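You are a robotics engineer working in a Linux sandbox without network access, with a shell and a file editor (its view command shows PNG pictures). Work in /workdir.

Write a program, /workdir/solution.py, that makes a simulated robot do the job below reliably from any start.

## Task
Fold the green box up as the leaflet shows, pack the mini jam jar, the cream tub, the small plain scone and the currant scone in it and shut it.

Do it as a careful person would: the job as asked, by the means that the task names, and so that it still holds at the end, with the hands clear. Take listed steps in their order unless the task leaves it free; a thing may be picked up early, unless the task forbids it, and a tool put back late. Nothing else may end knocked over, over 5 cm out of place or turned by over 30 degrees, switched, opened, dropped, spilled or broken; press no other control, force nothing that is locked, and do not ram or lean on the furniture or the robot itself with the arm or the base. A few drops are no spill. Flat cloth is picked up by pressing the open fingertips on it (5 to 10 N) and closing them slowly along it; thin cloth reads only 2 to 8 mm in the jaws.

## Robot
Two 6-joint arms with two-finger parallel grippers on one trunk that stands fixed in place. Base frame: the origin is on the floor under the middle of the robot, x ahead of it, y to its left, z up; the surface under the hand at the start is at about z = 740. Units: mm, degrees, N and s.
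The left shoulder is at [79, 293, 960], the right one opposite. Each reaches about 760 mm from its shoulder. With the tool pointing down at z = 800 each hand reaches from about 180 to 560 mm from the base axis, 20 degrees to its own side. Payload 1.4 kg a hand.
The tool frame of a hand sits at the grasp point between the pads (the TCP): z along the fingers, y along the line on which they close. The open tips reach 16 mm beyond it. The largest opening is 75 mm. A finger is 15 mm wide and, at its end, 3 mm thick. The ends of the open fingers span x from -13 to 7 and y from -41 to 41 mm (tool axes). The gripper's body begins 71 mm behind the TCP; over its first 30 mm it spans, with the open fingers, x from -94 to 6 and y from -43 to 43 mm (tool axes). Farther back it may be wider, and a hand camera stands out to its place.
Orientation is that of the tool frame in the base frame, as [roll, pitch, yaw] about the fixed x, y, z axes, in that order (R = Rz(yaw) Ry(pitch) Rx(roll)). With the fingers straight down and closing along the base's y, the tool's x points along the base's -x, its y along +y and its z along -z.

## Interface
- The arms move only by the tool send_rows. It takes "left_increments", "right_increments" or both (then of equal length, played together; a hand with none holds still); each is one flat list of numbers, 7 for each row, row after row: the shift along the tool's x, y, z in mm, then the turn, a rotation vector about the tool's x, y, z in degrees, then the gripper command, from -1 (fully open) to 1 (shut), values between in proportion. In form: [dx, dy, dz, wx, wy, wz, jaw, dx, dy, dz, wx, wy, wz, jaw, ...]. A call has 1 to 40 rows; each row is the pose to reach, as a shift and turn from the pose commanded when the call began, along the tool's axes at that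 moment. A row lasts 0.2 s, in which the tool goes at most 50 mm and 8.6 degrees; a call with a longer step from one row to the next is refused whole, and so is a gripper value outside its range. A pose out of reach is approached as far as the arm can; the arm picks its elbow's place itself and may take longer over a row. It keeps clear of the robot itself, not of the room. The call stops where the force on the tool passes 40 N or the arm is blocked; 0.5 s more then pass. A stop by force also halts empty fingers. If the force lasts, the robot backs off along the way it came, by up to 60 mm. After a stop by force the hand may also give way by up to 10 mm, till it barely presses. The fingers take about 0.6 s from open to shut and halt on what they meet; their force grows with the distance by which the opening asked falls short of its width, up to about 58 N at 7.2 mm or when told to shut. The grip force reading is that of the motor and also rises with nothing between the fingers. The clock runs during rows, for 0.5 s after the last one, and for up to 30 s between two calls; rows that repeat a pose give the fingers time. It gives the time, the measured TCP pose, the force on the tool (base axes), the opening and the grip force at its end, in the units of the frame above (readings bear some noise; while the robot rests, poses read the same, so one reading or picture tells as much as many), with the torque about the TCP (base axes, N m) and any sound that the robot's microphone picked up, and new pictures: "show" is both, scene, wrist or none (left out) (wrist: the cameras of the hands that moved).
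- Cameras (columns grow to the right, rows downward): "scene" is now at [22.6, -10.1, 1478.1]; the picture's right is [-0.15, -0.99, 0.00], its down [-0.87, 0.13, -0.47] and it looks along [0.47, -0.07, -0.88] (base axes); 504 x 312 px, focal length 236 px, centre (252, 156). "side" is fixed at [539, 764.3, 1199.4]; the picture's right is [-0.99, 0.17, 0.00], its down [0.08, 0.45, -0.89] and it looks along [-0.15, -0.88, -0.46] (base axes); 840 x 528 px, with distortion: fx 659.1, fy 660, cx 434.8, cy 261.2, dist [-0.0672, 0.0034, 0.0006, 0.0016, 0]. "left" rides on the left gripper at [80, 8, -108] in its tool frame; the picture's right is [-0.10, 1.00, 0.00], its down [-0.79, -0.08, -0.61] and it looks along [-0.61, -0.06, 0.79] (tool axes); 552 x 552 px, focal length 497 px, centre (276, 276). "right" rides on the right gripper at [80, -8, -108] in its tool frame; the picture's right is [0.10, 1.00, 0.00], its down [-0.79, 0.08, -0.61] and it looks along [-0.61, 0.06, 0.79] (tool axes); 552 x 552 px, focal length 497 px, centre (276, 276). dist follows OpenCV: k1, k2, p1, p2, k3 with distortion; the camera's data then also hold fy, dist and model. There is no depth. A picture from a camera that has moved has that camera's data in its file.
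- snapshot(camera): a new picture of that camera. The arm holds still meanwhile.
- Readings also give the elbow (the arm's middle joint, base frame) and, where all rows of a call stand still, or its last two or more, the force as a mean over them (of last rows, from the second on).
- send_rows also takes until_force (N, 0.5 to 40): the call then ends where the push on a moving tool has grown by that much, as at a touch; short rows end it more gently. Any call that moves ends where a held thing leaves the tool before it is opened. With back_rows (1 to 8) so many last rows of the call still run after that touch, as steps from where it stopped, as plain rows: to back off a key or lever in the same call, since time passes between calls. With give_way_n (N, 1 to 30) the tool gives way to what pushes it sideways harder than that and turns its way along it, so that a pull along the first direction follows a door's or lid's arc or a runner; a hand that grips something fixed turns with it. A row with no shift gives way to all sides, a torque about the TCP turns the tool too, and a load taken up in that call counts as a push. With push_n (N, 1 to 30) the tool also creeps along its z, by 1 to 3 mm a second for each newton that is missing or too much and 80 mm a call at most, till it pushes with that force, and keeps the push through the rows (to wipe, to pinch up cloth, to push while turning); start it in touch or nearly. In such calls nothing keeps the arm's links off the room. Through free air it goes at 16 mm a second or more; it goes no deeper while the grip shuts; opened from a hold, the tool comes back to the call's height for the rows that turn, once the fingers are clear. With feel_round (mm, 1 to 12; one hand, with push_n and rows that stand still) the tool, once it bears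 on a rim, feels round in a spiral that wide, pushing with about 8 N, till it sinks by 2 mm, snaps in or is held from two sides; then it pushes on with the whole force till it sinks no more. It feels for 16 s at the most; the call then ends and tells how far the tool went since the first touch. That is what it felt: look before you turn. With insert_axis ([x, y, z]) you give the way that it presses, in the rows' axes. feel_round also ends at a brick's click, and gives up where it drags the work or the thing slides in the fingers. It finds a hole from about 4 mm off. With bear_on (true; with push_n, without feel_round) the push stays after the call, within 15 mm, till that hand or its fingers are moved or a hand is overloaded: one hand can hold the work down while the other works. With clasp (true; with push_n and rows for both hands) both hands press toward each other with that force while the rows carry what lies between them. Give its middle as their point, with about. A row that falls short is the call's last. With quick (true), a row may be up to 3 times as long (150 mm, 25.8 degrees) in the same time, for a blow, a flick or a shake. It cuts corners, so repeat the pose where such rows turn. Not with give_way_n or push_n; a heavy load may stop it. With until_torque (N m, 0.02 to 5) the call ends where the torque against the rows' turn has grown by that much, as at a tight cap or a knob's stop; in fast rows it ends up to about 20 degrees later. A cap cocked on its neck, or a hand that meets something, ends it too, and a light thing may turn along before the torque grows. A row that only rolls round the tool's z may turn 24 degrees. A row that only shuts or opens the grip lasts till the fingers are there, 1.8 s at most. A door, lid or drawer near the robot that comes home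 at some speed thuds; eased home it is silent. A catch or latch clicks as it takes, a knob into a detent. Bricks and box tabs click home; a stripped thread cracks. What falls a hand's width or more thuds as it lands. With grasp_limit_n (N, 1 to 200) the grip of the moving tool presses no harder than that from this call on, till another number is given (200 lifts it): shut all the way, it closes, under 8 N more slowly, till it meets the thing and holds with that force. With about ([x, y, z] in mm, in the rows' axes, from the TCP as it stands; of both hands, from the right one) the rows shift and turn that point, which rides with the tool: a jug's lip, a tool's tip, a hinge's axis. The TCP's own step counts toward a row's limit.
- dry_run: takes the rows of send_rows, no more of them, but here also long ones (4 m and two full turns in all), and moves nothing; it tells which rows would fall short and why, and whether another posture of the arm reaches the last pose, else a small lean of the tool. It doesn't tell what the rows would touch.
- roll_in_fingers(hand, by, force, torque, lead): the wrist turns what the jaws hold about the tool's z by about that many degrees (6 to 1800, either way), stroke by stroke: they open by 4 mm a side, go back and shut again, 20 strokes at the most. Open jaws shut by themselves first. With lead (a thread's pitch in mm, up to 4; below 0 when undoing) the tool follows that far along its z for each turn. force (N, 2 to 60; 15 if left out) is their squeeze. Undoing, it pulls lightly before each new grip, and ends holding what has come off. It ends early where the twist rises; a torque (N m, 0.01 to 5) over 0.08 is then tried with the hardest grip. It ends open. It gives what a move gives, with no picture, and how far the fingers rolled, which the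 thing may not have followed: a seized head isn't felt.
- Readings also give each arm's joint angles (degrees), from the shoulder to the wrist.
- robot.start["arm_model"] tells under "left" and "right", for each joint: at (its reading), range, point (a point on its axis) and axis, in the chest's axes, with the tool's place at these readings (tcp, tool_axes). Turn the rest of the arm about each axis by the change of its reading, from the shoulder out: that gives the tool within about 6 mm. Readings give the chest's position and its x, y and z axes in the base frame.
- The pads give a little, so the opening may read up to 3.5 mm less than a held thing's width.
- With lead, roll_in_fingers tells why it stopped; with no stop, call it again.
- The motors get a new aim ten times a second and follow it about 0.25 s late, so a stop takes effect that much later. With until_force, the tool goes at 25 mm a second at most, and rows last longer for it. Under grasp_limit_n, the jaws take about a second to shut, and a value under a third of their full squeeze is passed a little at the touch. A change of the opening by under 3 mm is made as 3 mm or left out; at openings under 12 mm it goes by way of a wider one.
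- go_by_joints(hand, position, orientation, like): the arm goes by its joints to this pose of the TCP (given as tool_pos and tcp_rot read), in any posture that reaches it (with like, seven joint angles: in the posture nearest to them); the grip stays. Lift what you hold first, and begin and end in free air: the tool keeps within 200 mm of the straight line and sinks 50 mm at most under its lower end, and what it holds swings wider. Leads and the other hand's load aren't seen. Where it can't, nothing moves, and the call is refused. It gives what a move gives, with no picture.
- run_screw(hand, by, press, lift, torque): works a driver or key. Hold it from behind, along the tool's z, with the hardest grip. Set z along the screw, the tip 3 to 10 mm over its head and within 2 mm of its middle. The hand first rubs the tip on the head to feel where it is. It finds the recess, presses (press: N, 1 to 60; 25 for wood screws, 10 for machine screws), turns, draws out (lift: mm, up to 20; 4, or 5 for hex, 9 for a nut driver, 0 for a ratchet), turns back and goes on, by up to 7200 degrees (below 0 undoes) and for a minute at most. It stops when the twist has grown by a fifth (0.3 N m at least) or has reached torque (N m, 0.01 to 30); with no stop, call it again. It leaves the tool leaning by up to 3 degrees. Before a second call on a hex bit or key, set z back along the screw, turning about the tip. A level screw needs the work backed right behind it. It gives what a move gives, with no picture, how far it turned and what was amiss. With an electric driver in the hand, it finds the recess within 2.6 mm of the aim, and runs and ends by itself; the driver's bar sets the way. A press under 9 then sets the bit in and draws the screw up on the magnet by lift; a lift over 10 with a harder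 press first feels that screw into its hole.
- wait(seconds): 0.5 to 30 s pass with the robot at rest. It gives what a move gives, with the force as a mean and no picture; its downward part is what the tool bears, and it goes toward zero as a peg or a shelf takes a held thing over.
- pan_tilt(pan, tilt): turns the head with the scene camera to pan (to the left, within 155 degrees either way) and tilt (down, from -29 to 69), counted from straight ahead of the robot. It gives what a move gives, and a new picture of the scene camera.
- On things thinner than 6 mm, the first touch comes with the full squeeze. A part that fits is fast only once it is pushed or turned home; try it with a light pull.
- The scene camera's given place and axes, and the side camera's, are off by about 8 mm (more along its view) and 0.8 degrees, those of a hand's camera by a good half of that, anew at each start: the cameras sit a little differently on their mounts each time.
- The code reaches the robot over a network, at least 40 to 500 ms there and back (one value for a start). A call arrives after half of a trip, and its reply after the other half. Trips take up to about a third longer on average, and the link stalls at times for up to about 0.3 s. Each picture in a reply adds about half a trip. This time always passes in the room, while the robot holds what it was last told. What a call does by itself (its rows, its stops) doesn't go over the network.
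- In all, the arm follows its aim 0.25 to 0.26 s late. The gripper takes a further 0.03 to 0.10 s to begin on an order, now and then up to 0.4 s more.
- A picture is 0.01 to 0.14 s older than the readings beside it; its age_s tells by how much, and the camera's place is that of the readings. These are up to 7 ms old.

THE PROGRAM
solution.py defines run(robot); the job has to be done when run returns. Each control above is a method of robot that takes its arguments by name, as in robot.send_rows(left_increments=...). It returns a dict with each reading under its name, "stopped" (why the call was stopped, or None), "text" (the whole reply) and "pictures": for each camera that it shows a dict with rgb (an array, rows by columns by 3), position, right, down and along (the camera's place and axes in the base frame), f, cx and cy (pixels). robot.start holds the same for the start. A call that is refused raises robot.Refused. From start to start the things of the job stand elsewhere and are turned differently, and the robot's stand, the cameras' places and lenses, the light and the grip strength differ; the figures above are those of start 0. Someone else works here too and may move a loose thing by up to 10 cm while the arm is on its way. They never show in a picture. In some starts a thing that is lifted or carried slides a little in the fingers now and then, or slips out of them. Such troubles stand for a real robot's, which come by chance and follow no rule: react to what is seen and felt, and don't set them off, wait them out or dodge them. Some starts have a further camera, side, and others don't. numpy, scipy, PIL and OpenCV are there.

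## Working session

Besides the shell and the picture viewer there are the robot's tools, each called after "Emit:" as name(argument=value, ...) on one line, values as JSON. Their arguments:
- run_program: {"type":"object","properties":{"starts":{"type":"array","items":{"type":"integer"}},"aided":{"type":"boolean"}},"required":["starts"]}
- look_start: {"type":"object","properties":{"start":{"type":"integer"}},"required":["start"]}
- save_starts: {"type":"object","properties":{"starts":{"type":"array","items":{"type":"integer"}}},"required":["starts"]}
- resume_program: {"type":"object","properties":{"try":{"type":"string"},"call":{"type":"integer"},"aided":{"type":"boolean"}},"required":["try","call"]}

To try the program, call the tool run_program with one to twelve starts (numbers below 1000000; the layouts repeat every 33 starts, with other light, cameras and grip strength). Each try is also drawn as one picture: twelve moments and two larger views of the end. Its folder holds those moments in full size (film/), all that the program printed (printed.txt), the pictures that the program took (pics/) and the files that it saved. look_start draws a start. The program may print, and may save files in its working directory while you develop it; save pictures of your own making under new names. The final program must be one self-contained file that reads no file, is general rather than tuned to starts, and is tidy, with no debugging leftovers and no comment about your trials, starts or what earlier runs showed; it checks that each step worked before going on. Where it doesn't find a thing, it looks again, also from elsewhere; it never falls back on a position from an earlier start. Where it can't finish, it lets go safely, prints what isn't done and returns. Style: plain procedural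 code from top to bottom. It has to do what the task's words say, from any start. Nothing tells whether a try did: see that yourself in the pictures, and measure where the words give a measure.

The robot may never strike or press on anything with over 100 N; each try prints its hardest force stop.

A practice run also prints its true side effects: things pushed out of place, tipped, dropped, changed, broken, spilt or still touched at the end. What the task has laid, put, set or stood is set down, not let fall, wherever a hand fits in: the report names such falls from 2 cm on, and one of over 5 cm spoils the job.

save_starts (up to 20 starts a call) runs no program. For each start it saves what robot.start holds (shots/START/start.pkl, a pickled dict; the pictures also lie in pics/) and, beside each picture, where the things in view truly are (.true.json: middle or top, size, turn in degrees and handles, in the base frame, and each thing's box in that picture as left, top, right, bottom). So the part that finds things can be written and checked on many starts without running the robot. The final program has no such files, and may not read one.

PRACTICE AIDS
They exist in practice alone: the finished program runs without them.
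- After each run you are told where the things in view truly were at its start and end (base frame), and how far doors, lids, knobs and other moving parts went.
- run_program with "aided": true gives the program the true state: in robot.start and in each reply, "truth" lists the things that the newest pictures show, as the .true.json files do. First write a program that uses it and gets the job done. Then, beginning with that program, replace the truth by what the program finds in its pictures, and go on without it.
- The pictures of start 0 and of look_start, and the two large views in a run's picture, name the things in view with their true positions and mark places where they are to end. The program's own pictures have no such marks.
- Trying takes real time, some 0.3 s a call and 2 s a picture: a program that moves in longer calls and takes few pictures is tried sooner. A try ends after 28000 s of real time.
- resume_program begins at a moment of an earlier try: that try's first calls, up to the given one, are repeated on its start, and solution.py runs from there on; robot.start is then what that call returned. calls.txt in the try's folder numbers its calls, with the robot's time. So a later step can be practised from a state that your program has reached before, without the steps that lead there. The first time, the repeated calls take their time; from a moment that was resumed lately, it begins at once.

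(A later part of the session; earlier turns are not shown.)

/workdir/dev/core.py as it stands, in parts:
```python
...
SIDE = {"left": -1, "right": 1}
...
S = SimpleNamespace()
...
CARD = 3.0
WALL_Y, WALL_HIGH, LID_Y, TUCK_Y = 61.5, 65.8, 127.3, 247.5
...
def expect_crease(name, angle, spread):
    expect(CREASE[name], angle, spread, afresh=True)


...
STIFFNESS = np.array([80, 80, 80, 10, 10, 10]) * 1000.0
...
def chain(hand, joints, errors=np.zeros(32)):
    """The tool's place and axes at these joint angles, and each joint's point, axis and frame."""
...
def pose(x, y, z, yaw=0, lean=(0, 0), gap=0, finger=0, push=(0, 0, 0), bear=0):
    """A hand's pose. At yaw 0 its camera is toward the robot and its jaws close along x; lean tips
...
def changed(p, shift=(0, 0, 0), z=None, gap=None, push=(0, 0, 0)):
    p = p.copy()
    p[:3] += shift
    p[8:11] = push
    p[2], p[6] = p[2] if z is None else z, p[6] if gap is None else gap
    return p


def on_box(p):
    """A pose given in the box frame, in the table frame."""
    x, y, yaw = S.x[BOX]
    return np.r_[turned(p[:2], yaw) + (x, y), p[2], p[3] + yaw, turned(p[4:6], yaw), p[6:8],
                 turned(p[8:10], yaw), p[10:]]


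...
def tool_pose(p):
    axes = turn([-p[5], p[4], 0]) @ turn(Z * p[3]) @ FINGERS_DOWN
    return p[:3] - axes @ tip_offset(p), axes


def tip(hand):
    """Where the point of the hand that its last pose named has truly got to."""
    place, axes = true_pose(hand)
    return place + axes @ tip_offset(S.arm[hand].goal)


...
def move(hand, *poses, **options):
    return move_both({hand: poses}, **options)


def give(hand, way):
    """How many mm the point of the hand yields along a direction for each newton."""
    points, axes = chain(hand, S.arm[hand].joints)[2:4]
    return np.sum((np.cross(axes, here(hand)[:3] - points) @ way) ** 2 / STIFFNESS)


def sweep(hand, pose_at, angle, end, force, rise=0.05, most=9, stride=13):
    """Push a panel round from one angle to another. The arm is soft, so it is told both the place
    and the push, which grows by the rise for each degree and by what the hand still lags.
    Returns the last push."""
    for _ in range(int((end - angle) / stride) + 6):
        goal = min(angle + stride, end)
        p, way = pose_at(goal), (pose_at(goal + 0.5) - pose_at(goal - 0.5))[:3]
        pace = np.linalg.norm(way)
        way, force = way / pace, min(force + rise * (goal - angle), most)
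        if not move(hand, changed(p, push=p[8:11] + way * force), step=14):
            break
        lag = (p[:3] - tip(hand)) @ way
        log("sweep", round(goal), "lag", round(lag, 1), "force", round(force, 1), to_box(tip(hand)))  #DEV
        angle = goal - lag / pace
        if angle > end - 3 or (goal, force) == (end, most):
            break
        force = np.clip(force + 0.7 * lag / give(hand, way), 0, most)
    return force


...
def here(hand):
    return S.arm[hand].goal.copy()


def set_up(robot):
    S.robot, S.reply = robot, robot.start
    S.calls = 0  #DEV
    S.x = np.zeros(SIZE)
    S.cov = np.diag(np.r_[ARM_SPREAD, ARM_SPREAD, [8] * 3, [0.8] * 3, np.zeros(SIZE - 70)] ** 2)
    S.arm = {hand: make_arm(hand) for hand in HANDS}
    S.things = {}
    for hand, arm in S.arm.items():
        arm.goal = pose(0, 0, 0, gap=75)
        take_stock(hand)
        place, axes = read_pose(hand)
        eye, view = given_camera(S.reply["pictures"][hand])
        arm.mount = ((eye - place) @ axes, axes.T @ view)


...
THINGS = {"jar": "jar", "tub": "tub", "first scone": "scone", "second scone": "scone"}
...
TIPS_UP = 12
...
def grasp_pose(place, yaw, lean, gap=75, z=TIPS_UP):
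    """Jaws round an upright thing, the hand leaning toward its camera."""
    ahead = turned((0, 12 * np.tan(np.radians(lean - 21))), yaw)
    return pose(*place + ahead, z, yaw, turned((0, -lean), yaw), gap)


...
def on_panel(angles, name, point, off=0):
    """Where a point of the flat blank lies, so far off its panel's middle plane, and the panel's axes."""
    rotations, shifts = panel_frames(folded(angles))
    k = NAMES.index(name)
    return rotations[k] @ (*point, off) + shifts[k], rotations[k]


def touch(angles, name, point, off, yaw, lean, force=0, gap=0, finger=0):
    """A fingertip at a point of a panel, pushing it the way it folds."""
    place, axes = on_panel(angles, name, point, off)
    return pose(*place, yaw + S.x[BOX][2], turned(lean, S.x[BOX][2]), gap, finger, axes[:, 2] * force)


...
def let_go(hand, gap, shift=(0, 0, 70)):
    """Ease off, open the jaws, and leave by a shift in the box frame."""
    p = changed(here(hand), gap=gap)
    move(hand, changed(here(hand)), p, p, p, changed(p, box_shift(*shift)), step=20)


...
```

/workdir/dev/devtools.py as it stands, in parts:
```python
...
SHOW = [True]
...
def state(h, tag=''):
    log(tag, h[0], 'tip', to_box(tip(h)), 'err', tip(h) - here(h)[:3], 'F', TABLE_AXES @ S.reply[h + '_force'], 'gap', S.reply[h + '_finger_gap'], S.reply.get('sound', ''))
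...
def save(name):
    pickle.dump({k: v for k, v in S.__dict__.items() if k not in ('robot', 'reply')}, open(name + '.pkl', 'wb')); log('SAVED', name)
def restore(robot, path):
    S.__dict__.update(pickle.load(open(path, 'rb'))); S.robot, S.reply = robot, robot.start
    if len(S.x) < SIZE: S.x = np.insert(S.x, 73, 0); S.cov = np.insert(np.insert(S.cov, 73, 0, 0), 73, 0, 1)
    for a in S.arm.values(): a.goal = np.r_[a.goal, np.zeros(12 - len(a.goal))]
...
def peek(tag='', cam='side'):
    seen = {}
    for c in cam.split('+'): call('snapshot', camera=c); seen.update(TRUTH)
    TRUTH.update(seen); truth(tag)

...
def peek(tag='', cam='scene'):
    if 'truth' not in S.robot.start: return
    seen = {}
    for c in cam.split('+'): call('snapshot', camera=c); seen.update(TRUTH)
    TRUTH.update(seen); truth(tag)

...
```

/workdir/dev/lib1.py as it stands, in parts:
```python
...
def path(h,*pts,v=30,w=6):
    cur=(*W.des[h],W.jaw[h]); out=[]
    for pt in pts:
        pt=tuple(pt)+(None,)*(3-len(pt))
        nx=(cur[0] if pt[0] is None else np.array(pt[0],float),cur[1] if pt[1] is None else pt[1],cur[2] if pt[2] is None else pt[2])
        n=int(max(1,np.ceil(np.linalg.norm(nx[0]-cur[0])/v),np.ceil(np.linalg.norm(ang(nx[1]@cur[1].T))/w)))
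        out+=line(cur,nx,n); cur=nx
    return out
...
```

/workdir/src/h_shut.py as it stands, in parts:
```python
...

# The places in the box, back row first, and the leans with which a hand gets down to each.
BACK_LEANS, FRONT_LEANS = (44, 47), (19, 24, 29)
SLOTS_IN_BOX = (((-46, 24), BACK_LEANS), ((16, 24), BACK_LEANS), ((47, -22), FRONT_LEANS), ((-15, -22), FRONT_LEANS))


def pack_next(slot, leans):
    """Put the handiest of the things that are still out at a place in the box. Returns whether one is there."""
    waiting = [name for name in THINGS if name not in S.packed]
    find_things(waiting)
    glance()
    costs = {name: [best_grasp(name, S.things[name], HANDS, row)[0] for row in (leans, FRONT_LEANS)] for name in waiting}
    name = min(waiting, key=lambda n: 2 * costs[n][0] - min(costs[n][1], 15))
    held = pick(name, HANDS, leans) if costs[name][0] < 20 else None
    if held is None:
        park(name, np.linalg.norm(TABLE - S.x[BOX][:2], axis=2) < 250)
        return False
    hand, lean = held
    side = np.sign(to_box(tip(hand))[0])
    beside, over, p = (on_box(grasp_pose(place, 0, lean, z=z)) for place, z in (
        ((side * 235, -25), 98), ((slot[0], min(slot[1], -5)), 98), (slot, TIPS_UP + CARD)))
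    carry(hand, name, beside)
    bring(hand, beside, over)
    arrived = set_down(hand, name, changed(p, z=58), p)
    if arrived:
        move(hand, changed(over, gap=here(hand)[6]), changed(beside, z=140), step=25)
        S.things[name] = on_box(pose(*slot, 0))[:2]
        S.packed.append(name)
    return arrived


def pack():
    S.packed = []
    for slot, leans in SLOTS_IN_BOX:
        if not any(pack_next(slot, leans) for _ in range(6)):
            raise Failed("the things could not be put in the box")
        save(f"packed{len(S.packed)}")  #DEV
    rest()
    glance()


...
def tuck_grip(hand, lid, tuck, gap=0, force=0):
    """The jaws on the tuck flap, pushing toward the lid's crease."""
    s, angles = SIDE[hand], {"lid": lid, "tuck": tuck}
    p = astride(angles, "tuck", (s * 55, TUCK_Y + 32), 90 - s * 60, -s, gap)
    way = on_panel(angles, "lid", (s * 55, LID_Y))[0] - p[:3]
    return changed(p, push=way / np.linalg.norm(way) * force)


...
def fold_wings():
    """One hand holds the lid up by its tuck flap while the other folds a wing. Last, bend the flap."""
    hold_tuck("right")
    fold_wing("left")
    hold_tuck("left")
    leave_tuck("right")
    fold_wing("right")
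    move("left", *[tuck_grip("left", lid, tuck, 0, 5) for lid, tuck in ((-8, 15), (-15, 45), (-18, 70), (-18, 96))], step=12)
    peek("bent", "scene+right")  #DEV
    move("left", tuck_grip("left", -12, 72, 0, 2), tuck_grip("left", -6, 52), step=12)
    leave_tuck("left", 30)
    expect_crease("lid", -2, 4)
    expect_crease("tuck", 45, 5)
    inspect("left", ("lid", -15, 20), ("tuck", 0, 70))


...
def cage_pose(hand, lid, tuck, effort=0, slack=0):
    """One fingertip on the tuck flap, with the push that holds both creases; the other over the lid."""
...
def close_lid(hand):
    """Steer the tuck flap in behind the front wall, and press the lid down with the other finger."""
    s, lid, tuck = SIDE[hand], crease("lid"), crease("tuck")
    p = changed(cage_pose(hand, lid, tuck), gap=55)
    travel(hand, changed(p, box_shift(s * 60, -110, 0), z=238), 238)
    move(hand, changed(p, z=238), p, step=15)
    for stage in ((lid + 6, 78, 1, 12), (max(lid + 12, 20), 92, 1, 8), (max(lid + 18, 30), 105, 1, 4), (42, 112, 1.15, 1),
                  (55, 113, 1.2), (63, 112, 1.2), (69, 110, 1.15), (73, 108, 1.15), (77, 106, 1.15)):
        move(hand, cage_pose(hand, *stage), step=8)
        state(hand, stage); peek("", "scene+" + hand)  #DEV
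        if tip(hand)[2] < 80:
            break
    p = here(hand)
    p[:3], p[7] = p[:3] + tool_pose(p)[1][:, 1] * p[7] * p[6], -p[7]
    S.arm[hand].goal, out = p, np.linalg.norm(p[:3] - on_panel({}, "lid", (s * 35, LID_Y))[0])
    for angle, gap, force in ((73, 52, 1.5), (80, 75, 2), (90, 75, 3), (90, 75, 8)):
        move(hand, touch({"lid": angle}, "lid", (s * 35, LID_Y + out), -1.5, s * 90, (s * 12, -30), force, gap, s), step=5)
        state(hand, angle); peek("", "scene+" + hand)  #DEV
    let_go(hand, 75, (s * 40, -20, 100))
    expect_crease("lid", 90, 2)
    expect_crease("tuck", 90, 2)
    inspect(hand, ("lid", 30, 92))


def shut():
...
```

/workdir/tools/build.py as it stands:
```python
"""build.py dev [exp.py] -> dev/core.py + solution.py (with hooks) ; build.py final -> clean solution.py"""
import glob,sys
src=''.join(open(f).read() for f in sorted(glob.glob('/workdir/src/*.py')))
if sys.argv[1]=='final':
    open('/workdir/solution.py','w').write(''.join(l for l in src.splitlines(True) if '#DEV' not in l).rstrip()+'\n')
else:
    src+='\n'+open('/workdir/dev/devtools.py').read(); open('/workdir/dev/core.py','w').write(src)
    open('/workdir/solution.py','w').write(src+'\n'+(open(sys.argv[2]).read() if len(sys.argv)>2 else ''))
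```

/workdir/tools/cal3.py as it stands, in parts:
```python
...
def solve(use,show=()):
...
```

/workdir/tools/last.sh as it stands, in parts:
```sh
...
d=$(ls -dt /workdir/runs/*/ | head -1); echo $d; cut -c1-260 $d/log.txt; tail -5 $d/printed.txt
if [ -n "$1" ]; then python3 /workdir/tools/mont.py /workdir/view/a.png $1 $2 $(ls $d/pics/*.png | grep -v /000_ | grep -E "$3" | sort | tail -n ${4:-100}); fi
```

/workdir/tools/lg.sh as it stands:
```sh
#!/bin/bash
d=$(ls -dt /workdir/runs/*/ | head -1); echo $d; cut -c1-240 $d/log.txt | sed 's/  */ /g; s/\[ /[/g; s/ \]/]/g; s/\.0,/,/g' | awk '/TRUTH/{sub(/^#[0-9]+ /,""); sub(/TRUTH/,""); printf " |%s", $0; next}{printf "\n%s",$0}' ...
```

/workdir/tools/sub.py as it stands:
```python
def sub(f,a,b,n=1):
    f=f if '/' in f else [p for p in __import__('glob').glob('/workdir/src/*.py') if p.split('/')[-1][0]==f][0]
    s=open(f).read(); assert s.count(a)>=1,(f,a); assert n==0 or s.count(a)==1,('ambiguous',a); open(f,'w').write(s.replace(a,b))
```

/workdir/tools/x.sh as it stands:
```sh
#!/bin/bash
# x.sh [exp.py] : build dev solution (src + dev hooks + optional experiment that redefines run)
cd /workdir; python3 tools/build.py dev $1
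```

View /workdir/view/a.png

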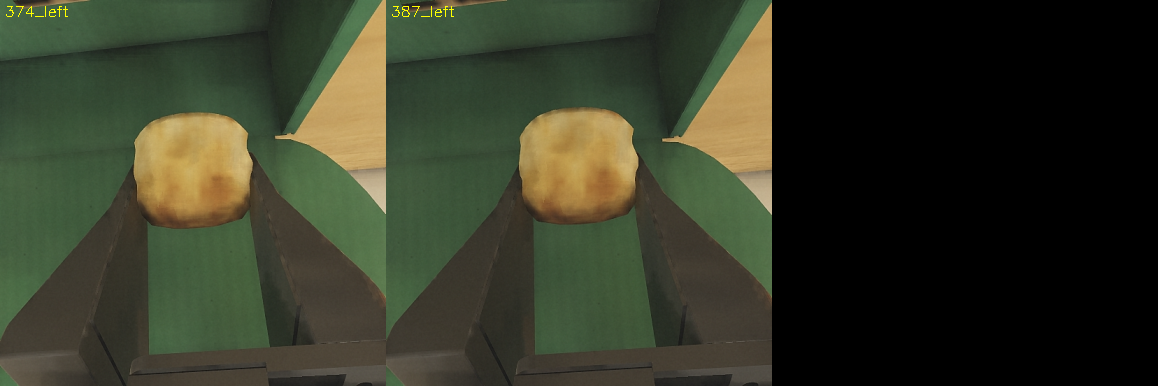

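```bash
cd /workdir; cat > /tmp/p.py <<'E'
import sys; sys.path.insert(0,'/workdir/tools')
from sub import sub
sub('c','''def give(hand, way):
    """How many mm the point of the hand yields along a direction for each newton."""
    points, axes = chain(hand, S.arm[hand].joints)[2:4]
    return np.sum((np.cross(axes, here(hand)[:3] - points) @ way) ** 2 / STIFFNESS)
''','''def give(hand):
    """The matrix of how many mm the point of the hand yields for each newton."""
    points, axes = chain(hand, S.arm[hand].joints)[2:4]
    levers = np.cross(axes, here(hand)[:3] - points)
    return levers.T @ (levers / STIFFNESS[:, None])


def steer(hand, poses, most=4):
    """Go through poses against a load, adding to their push what it takes to get there."""
    extra = np.zeros(3)
    for p in poses:
        for _ in range(3):
            move(hand, changed(p, push=p[8:11] + extra), step=8)
            lag = p[:3] - tip(hand)
            state(hand, (p[8:11].round(1), extra.round(1))); peek("", hand)  #DEV
            extra = np.clip(extra + 0.6 * np.linalg.solve(give(hand) + np.eye(3), lag), -most, most)
            if np.linalg.norm(lag) < 4.5:
                break
    return np.linalg.norm(lag)
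''')
sub('c','lag / give(hand, way)','lag / (way @ give(hand) @ way)')
sub('c','''    S.things = {}
''','''    S.things, S.packed = {}, []
''')
sub('g','''    s = SIDE[hand]
    return on_box(pose(s * 205, -35, 150, s * 75, (s * 6, 0), 75))
''','''    """Beside the box, with a view of its walls or, once it is packed, of its lid."""
    s = SIDE[hand]
    if len(S.packed) == len(THINGS):
        return on_box(pose(s * 225, -25, 190, s * 80, (s * 42, -6), 75))
    return on_box(pose(s * 205, -35, 150, s * 75, (s * 6, 0), 75))
''')
sub('h','''# The places in the box, back row first, and the leans with which a hand gets down to each.
BACK_LEANS, FRONT_LEANS = (44, 47), (19, 24, 29)
SLOTS_IN_BOX = (((-46, 24), BACK_LEANS), ((16, 24), BACK_LEANS), ((47, -22), FRONT_LEANS), ((-15, -22), FRONT_LEANS))
''','''# The places in the box, back row first, and the leans with which a hand gets down to each row.
BACK_LEANS, FRONT_LEANS = (44, 47), (19, 24, 28)
SLOTS_IN_BOX = (((-42, 24), BACK_LEANS), ((18, 24), BACK_LEANS), ((44, -22), FRONT_LEANS), ((-16, -22), FRONT_LEANS))
''')
sub('h','''    beside, over, p = (on_box(grasp_pose(place, 0, lean, z=z)) for place, z in (
        ((side * 235, -25), 98), ((slot[0], min(slot[1], -5)), 98), (slot, TIPS_UP + CARD)))
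''','''    beside, over, p = (grasp_pose(place, 0, lean, z=z) for place, z in (
        ((side * 235, -25), 98), ((slot[0], min(slot[1], -5)), 98), (slot, TIPS_UP + CARD + 1)))
    over[4] = p[4] = -8 * np.round(slot[0] / 45)
    beside, over, p = on_box(beside), on_box(over), on_box(p)
''')
sub('h','''    S.packed = []
''','')
sub('h','''((-8, 15), (-15, 45), (-18, 70), (-18, 96))''','''((-3, 15), (-5, 45), (-6, 70), (-6, 86))''')
sub('h','''tuck_grip("left", -12, 72, 0, 2), tuck_grip("left", -6, 52)''','''tuck_grip("left", -4, 64, 0, 2), tuck_grip("left", -2, 46)''')
sub('h','''expect_crease("tuck", 45, 5)''','''expect_crease("tuck", 40, 4)''')
a=open('/workdir/src/h_shut.py').read(); i=a.index('    for stage in ((lid + 6, 78'); j=a.index('    let_go(hand, 75, (s * 40')
a=a[:i]+'''    lids = np.linspace(max(lid, 0), 66, 14)[1:]
    steer(hand, [cage_pose(hand, a, np.interp(k, (-1, 1, 4, 7), (tuck, 80, 102, 111)), 1, max(12 - 3 * k, 0))
                 for k, a in enumerate(lids)])
    save("entered")  #DEV
    p = here(hand)
    p[:3], p[7] = p[:3] + tool_pose(p)[1][:, 1] * p[7] * p[6], -p[7]
    S.arm[hand].goal, out = p, np.linalg.norm(p[:3] - on_panel({}, "lid", (s * 35, LID_Y))[0])
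    for angle, lean, force in ((66, 22, 1.5), (73, 10, 2), (82, 8, 2.5), (90, 8, 3), (90, 8, 8)):
        move(hand, touch({"lid": angle}, "lid", (s * 35, LID_Y + out), -1.5, s * 90, (s * 12, -lean), force, 75, s), step=6)
        state(hand, angle); peek("", "scene+" + hand)  #DEV
'''+a[j:]
open('/workdir/src/h_shut.py','w').write(a)
E
python3 /tmp/p.py; sed -i 's/^def restore(robot, path):/def restore(robot, path):\n    S.packed = []/' dev/devtools.py; cat > exp/e9.py <<'E'
def run(robot):
    restore(robot,'/workdir/runs/076_start2/box.pkl'); SHOW[0]=False; pack(); save('packed'); shut()
E
tools/x.sh exp/e9.py; cat > tools/ll.sh <<'E'
/workdir/tools/lg.sh ${1:-200} | sed 's/ [lr]\(Ou\|To\|In\|FrEa\|BaEa\)=[0-9?/]*//g; s/array//g; s/np.float64//g; s/ \(Fr\|Ba\)=\(8[89]\|9[01]\)?\?//g' | grep -v 'spotted\|close \|SAVED p'
E
chmod +x tools/ll.sh
```

```text
(no output)
```

Emit:
resume_program(try="076_start2", call=305, aided=true)

```text
start 2: the program ran to its end; ended at 969 s after 190 calls; force stops 0; side effects: none; picture: runs/082_start2/film.png
truly, at the start (base frame, mm): green box middle [388.0, -44.0, 742.0], turned -90.0 degrees; mini jam jar middle [568.0, -282.0, 761.0], turned -25.0 degrees; green box inside top [392.0, -44.0, 743.0], turned -90.0 degrees; cream tub middle [515.0, -431.0, 757.0], turned -10.0 degrees; small plain scone middle [658.0, 192.0, 758.0], turned 87.0 degrees; currant scone middle [363.0, 282.0, 758.0], turned 44.0 degrees; green box right front ear middle [295.0, -171.0, 742.0], turned to -0.0 degrees (shut 90.0, open 0.0); green box left front ear middle [295.0, 84.0, 742.0], turned to -0.0 degrees (shut 90.0, open 0.0); green box right outer wall middle [389.0, -180.0, 742.0], turned to 0.0 degrees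 (shut 90.0, open 0.0); green box right wall top middle [389.0, -216.0, 742.0], turned to -0.0 degrees (shut 90.0, open 0.0); green box right inner wall middle [389.0, -252.0, 742.0], turned to -0.0 degrees (shut 90.0, open 0.0); green box front wall middle [294.0, -44.0, 742.0], turned to -0.0 degrees (shut 90.0, open 0.0); green box left outer wall middle [388.0, 93.0, 742.0], turned to 0.0 degrees (shut 90.0, open 0.0); green box right back ear middle [482.0, -171.0, 742.0], turned to -0.0 degrees (shut 90.0, open 0.0); green box left wall top middle [388.0, 129.0, 742.0], turned to -0.0 degrees (shut 90.0, open 0.0); green box left inner wall middle [388.0, 165.0, 742.0], turned to -0.0 degrees (shut 90.0, open 0.0)
truly, at the end (base frame, mm): green box middle [383.0, -6.0, 741.0], turned -89.0 degrees; mini jam jar middle [407.0, -27.0, 764.0], turned -28.0 degrees; cream tub middle [359.0, -52.0, 760.0], turned 5.0 degrees; small plain scone middle [405.0, 39.0, 761.0], turned 101.0 degrees; currant scone middle [356.0, 11.0, 761.0], turned 77.0 degrees; gingerbread fence middle [399.0, 468.0, 770.0], turned -90.0 degrees; red door biscuit middle [399.0, 551.0, 777.0], turned -90.0 degrees; striped candy cane middle [399.0, 384.0, 786.0], turned -90.0 degrees; flat-topped fir biscuit middle [449.0, 518.0, 785.0], turned -90.0 degrees; pointed fir biscuit middle [449.0, 422.0, 791.0], turned -90.0 degrees; gingerbread side wall middle [499.0, 501.0, 784.0], turned -90.0 degrees; gingerbread chimney middle [499.0, 387.0, 784.0], turned -90.0 degrees; slotted biscuit stand middle [499.0, 470.0, 751.0], turned -90.0 degrees; gingerbread roof panel middle [549.0, 470.0, 798.0], turned -90.0 degrees; iced cake board middle [439.0, 760.0, 749.0], turned -90.0 degrees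; doorway gable middle [599.0, 470.0, 815.0], turned -90.0 degrees
truly, parts that move: green box right front ear turns from 90 (shut) to 0 (open) degrees: -0 at the start, -0 to 89.6 on the way, 89.6 at the end; green box left front ear turns from 90 (shut) to 0 (open) degrees: -0 at the start, -0 to 90 on the way, 90 at the end; green box right outer wall turns from 90 (shut) to 0 (open) degrees: 0 at the start, 0 to 89.6 on the way, 89.6 at the end; green box right wall top turns from 90 (shut) to 0 (open) degrees: -0 at the start, -0 to 83 on the way, 83 at the end; green box right inner wall turns from 90 (shut) to 0 (open) degrees: -0 at the start, -0 to 96.5 on the way, 96.3 at the end; green box front wall turns from 90 (shut) to 0 (open) degrees: -0 at the start, -0 to 91.2 on the way, 90.8 at the end; green box left outer wall turns from 90 (shut) to 0 (open) degrees: 0 at the start, 0 to 90.4 on the way, 89.7 at the end; green box right back ear turns from 90 (shut) to 0 (open) degrees: -0 at the start, -0 to 89.6 on the way, 89.6 at the end
```

```bash
cd /workdir && tools/ll.sh
```

```text
/workdir/runs/082_start2/
#308 aligned [0.8 2.2 0.2] []
#308 CMP [-2.8 386.7 0.9] d[-6.8 1.7 -0.1]
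#308 grasp second scone 4.5 left -10 44
#314 closed second scone l tip [-188.8 282.2 11.4] err [0.5 0.7 -0.6] F [-1.6 -1.6 1.5] gap 41.9 
#318 put second scone l tip [-43.3 28.2 15.7] err [-1.3 -0.9 0.7] F [0.1 -1.1 2.9] gap 41.9 
#324 aligned [3. 6. 0.5] []
#324 CMP [-2.6 387. 1.] d[-6.6 2. -0.]
#324 grasp jar 3.3 right -20 44
#330 closed jar r tip [431.8 8.5 9.7] err [-1.5 -1.4 -2.3] F [-0.3 -0.9 1.8] gap 42.3 
#334 put jar r tip [21.2 25.5 12.6] err [3.3 -3.5 -2.4] F [-1.4 -0.3 0.7] gap 42.3 
#340 aligned [3. 6. 0.5] []
#340 CMP [-2.6 387.1 1.] d[-6.6 2.1 0.]
#340 grasp tub 2.5 right -15 24
#346 closed tub r tip [430. 127.7 9.9] err [1. 1. -2.1] F [1.4 1. 2.1] gap 50.6 
#350 put tub r tip [44.3 -23.4 14.7] err [0.4 -2. -0.3] F [0.2 0.6 4.2] gap 50.6 
#356 aligned [3. 6. 0.5] []
#356 CMP [-2.6 387.2 1.] d[-6.6 2.2 0.]
#356 grasp first scone 2.6 left 54 24
#362 closed first scone l tip [-466.9 -70.3 9.5] err [0.7 0.1 -2.5] F [-0.1 -0.3 2.] gap 41.0 
#366 put first scone l tip [-16.7 -22.9 13.1] err [-0.7 -1.5 -1.9] F [0. 0.9 1.6] gap 41.0 
#371 aligned [3. 6. 0.5] []
#371 CMP [-2.6 387.3 1.] d[-6.6 2.3 0.]
#374 tuck r tip [54.6 66.3 218.] err [-0.4 0.3 -1.5] F [0.5 -2.8 0.6] gap 2.0  |flat  lWi=172 Li=-1 Tu=-1 (5, 384, 741, 1, 0)
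#384 aligned [7.5 4.5 1.5] [('left wing', 97, 96)]
#384 CMP [-1.8 388. 1.3] d[-6.8 4. 0.3] lWi=96
#387 tuck l tip [-56.2 67.8 217.8] err [-1.2 1.2 -1.7] F [0. 0.9 2.1] gap 2.2  |flat  lWi=96 Li=-2 rWi=172 (4, 383, 742, 1, 0)
#398 aligned [-7.5 1.5 -0.5] [('right wing', 97, 99)]
#398 CMP [-2.6 386.5 1.2] d[-7.6 3.5 0.2] Li=-1 lWi=96 rWi=99/96 |bent  lWi=96 rWi=96 Tu=83 (4, 383, 745, 1, 3)
#406 aligned [3. 5.2 0.5] [('lid', -2, 3), ('tuck', 40, 39)]
#406 CMP [-2. 386.6 1.2] d[-7. 3.6 0.2] Li=5? Tu=40? lWi=96 rWi=99/96
#406 SAVED wings |(17, (46.429962093845404), 1.5)  lWi=96 Li=-1 rWi=96 Tu=43 (5, 383, 741, 1, 0) |(24, 70, 2.2)  lWi=96 Li=-2 rWi=96 Tu=65 (5, 383, 741, 1, 0) |(24, 95, 2.5)  lWi=96 Li=-6 rWi=96 Tu=94 (5, 383, 741, 1, 0) |(24, 117, 3.5)  lWi=96 Li=-8 rWi=96 Tu=103 (5, 383, 741, 1, 0) |(24, 117, 5)  Ba=87 lWi=96 Li=-9 rWi=96 Tu=102 (5, 383, 741, 1, 0)
#429 aligned [-6. 5.2 -1.5] [('lid', 0, 3), ('tuck', 57, 57)]
#429 CMP [-2. 386.6 1.1] d[-7. 3.6 0.1]/90 Tu=56/59 lWi=96 rWi=99/96
#429 SAVED tuck
#432 (([-0. , 0.2, -2.]), ([0., 0., 0.])) r tip [36. 24.9 198.8] err [0.9 4.3 0.3] F [-0.6 2.9 2.2] gap 43.9  | lWi=96 Li=5 rWi=96 Tu=67 (5, 383, 741, 1, 0)
#434 (([-0. , 0.7, -2.5]), ([-0.1, -0.3, 0.])) r tip [35.7 14.1 189.2] err [0.6 5.8 1.9] F [-1.4 3.5 4.] gap 43.9  | lWi=96 Li=9 rWi=96 Tu=80 (5, 383, 741, 1, 0)
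#436 (([-0. , 0.7, -2.5]), ([-0.2, -0.8, -0.1])) r tip [35.3 11.2 188.5] err [0.2 3. 1.2] F [0. 2.2 2.8] gap 43.7  | lWi=96 Li=10 rWi=96 Tu=79 (5, 383, 741, 1, 0)
#438 (([-0. , 1.1, -2.7]), ([-0.3, -1. , -0.2])) r tip [35.7 2.7 181.2] err [0.6 4.2 3.4] F [-0.5 3.9 5.1] gap 40.9  | lWi=96 Li=14 rWi=96 Tu=86 (5, 383, 741, 1, 0)
#440 (([-0. , 1.1, -2.7]), ([-0.5, -1.2, -0.6])) r tip [35.3 0. 179.8] err [0.3 1.6 2.1] F [1.4 -1. 2.9] gap 40.7  | lWi=96 Li=16 rWi=96 Tu=86 (5, 383, 741, 1, 0)
#442 (([-0. , 1.5, -2.9]), ([-0.6, -1.3, -0.9])) r tip [35.7 -8.3 170.3] err [0.7 1.3 2.8] F [-0.4 2.9 5.] gap 37.6  | lWi=96 Li=20 rWi=96 Tu=94 (5, 383, 741, 1, 0)
#444 (([-0. , 2. , -3.1]), ([-0.8, -1.2, -1.4])) r tip [35.7 -17.8 158.3] err [0.7 -2. 1.1] F [0.1 -1.3 5.2] gap 34.7  | lWi=96 Li=28 rWi=96 Tu=102 (5, 383, 741, 1, 0)
#446 (([-0. , 2.4, -3.]), ([-1. , -1. , -1.7])) r tip [36.7 -26.1 148.9] err [1.8 -4. 0.2] F [0.4 -2.1 6.3] gap 34.7  | lWi=96 Li=34 rWi=96 Tu=102 (5, 383, 741, 1, 0)
#448 (([-0.1, 2.8, -2.9]), ([-1.2, -0.6, -2.1])) r tip [36.3 -33.1 138.7] err [1.4 -5.5 -1.1] F [-0.6 -0.4 5.4] gap 34.7  | lWi=96 Li=40 rWi=96 Tu=105 (5, 383, 741, 1, 0)
#450 (([-0.1, 2.8, -2.9]), ([-1.3, -0. , -2.3])) r tip [36.3 -32.5 138.5] err [1.4 -4.9 -1.2] F [2. -3.4 5.3] gap 34.7  | lWi=96 Li=40 rWi=96 Tu=106 (5, 383, 741, 1, 0)
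#452 (([-0.1, 2.8, -2.9]), ([-1.4, 0.4, -2.4])) r tip [36. -31.5 138.9] err [1.1 -3.9 -0.8] F [-1.6 -1.3 5.9] gap 34.7  | lWi=96 Li=40 rWi=96 Tu=107 (5, 383, 741, 1, 0)
#454 (([-0.1, 3.1, -2.7]), ([-1.4, 0.8, -2.5])) r tip [36.5 -33.9 127.7] err [1.5 -1.8 -2.9] F [1.4 -2.6 5.5] gap 34.7  | lWi=96 Li=46 rWi=95 Tu=116 (5, 383, 741, 1, 0)
#456 (([-0.1, 3.3, -2.4]), ([-1.5, 0.8, -2.1])) r tip [35.4 -37.5 120.9] err [0.4 -0.3 -1.2] F [1.3 -1.8 5.6] gap 34.7  | lWi=96 Li=48 rWi=95 Tu=116 (5, 383, 741, 1, 0)
#458 (([-0.1, 3.5, -2.1]), ([-1.4, 0.7, -1.9])) r tip [33. -36.6 113.7] err [-2.1 4.9 0.5] F [3.1 -5.1 3.9] gap 38.0  | lWi=95 Li=46 rWi=95 Tu=125 (5, 383, 741, 1, 0)
#460 (([-0.1, 3.5, -2.1]), ([-1.3, 0.2, -1.6])) r tip [32.7 -33.6 114.2] err [-2.5 7.9 1.] F [1.6 -1.9 2.1] gap 37.4  | lWi=95 Li=46 rWi=95 Tu=122 (5, 383, 741, 1, 0)
#462 (([-0.1, 3.5, -2.1]), ([-1.1, -0.7, -1.1])) r tip [32.7 -34.7 113.8] err [-2.5 6.9 0.6] F [0.9 0. 2.1] gap 37.4  | lWi=95 Li=46 rWi=95 Tu=122 (5, 383, 741, 1, 0)
#464 (([-0.1, 3.7, -1.8]), ([-0.9, -1.4, -0.7])) r tip [32.6 -37.5 109.7] err [-2.6 7.6 5.8] F [-2.8 1.5 3.9] gap 37.6  | lWi=95 Li=48 rWi=95 Tu=122 (5, 383, 741, 1, 0)
#466 (([-0.1, 3.7, -1.8]), ([-0.9, -1.9, -1.2])) r tip [32.1 -38.5 109.1] err [-3.1 6.6 5.2] F [0.7 -0.5 4.2] gap 37.8  | lWi=95 Li=48 rWi=95 Tu=121 (5, 383, 741, 1, 0)
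#468 (([-0.1, 3.7, -1.8]), ([-0.9, -2.3, -1.6])) r tip [32.2 -42.6 105.] err [-2.8 2.5 1.1] F [3.3 -3.2 3.1] gap 37.8  | lWi=95 Li=52 rWi=95 Tu=118 (5, 383, 741, 1, 0)
#470 (([-0.1, 3.8, -1.5]), ([-0.7, -2.6, -1.5])) r tip [33.9 -45.7 97.3] err [-1.1 2.2 2.9] F [0.9 -0.6 5.] gap 38.9  | lWi=95 Li=57 rWi=95 Tu=117 (5, 383, 741, 1, 0)
#472 (([-0.1, 3.9, -1.2]), ([-0.7, -2.6, -1.9])) r tip [33.8 -50.1 87.6] err [-1.2 -0.2 3.] F [0.4 -0.5 5.8] gap 39.8  | lWi=95 Li=63 rWi=95 Tu=114 (5, 383, 741, 1, 0)
#473 SAVED entered
#474 66 r tip [34.1 -8.6 107.1] err [-1. 5.5 1.9] F [1.5 -0.6 0.1] gap 74.9  | lWi=95 Li=61 rWi=95 Tu=86 (5, 383, 741, 1, 0)
#477 73 r tip [34.2 -12.8 97.5] err [-0.9 5.4 2.1] F [1.8 -1.7 0.9] gap 74.9  | lWi=95 Li=69 rWi=95 Tu=71 (5, 383, 741, 1, 0)
#480 82 r tip [34.1 -17. 83.9] err [-1. 4.6 1.5] F [-0.9 0.6 2.4] gap 74.9  | lWi=95 Li=79 rWi=95 Tu=71 (5, 383, 741, 1, 0)
#483 90 r tip [33.7 -18.3 76.3] err [-1.4 4.6 5.8] F [0.1 1. 5.3] gap 74.7  | lWi=95 Li=85 rWi=95 Tu=63 (5, 383, 741, 1, 0)
#486 90 r tip [34.5 -19. 73.6] err [-0.6 3.9 3.1] F [0.4 0.7 9.7] gap 74.9  | lWi=95 Li=86 rWi=95 Tu=56 (5, 383, 741, 1, 0)
#492 aligned [-6.8 1.5 0.] [('lid', 90, 90)]
#492 CMP [-2.7 386. 2.1] d[-7.7 3. 1.1]/91/91 Li=91/53 Tu=90/57 lWi=96 rWi=99/95
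#495 aligned [3. 3. -0.8] [('lid', 91, 90)]
#495 CMP [-1.6 385.8 1.3] d[-7.6 2.8 0.3] Li=90? Tu=90? lWi=96? rWi=99?
```

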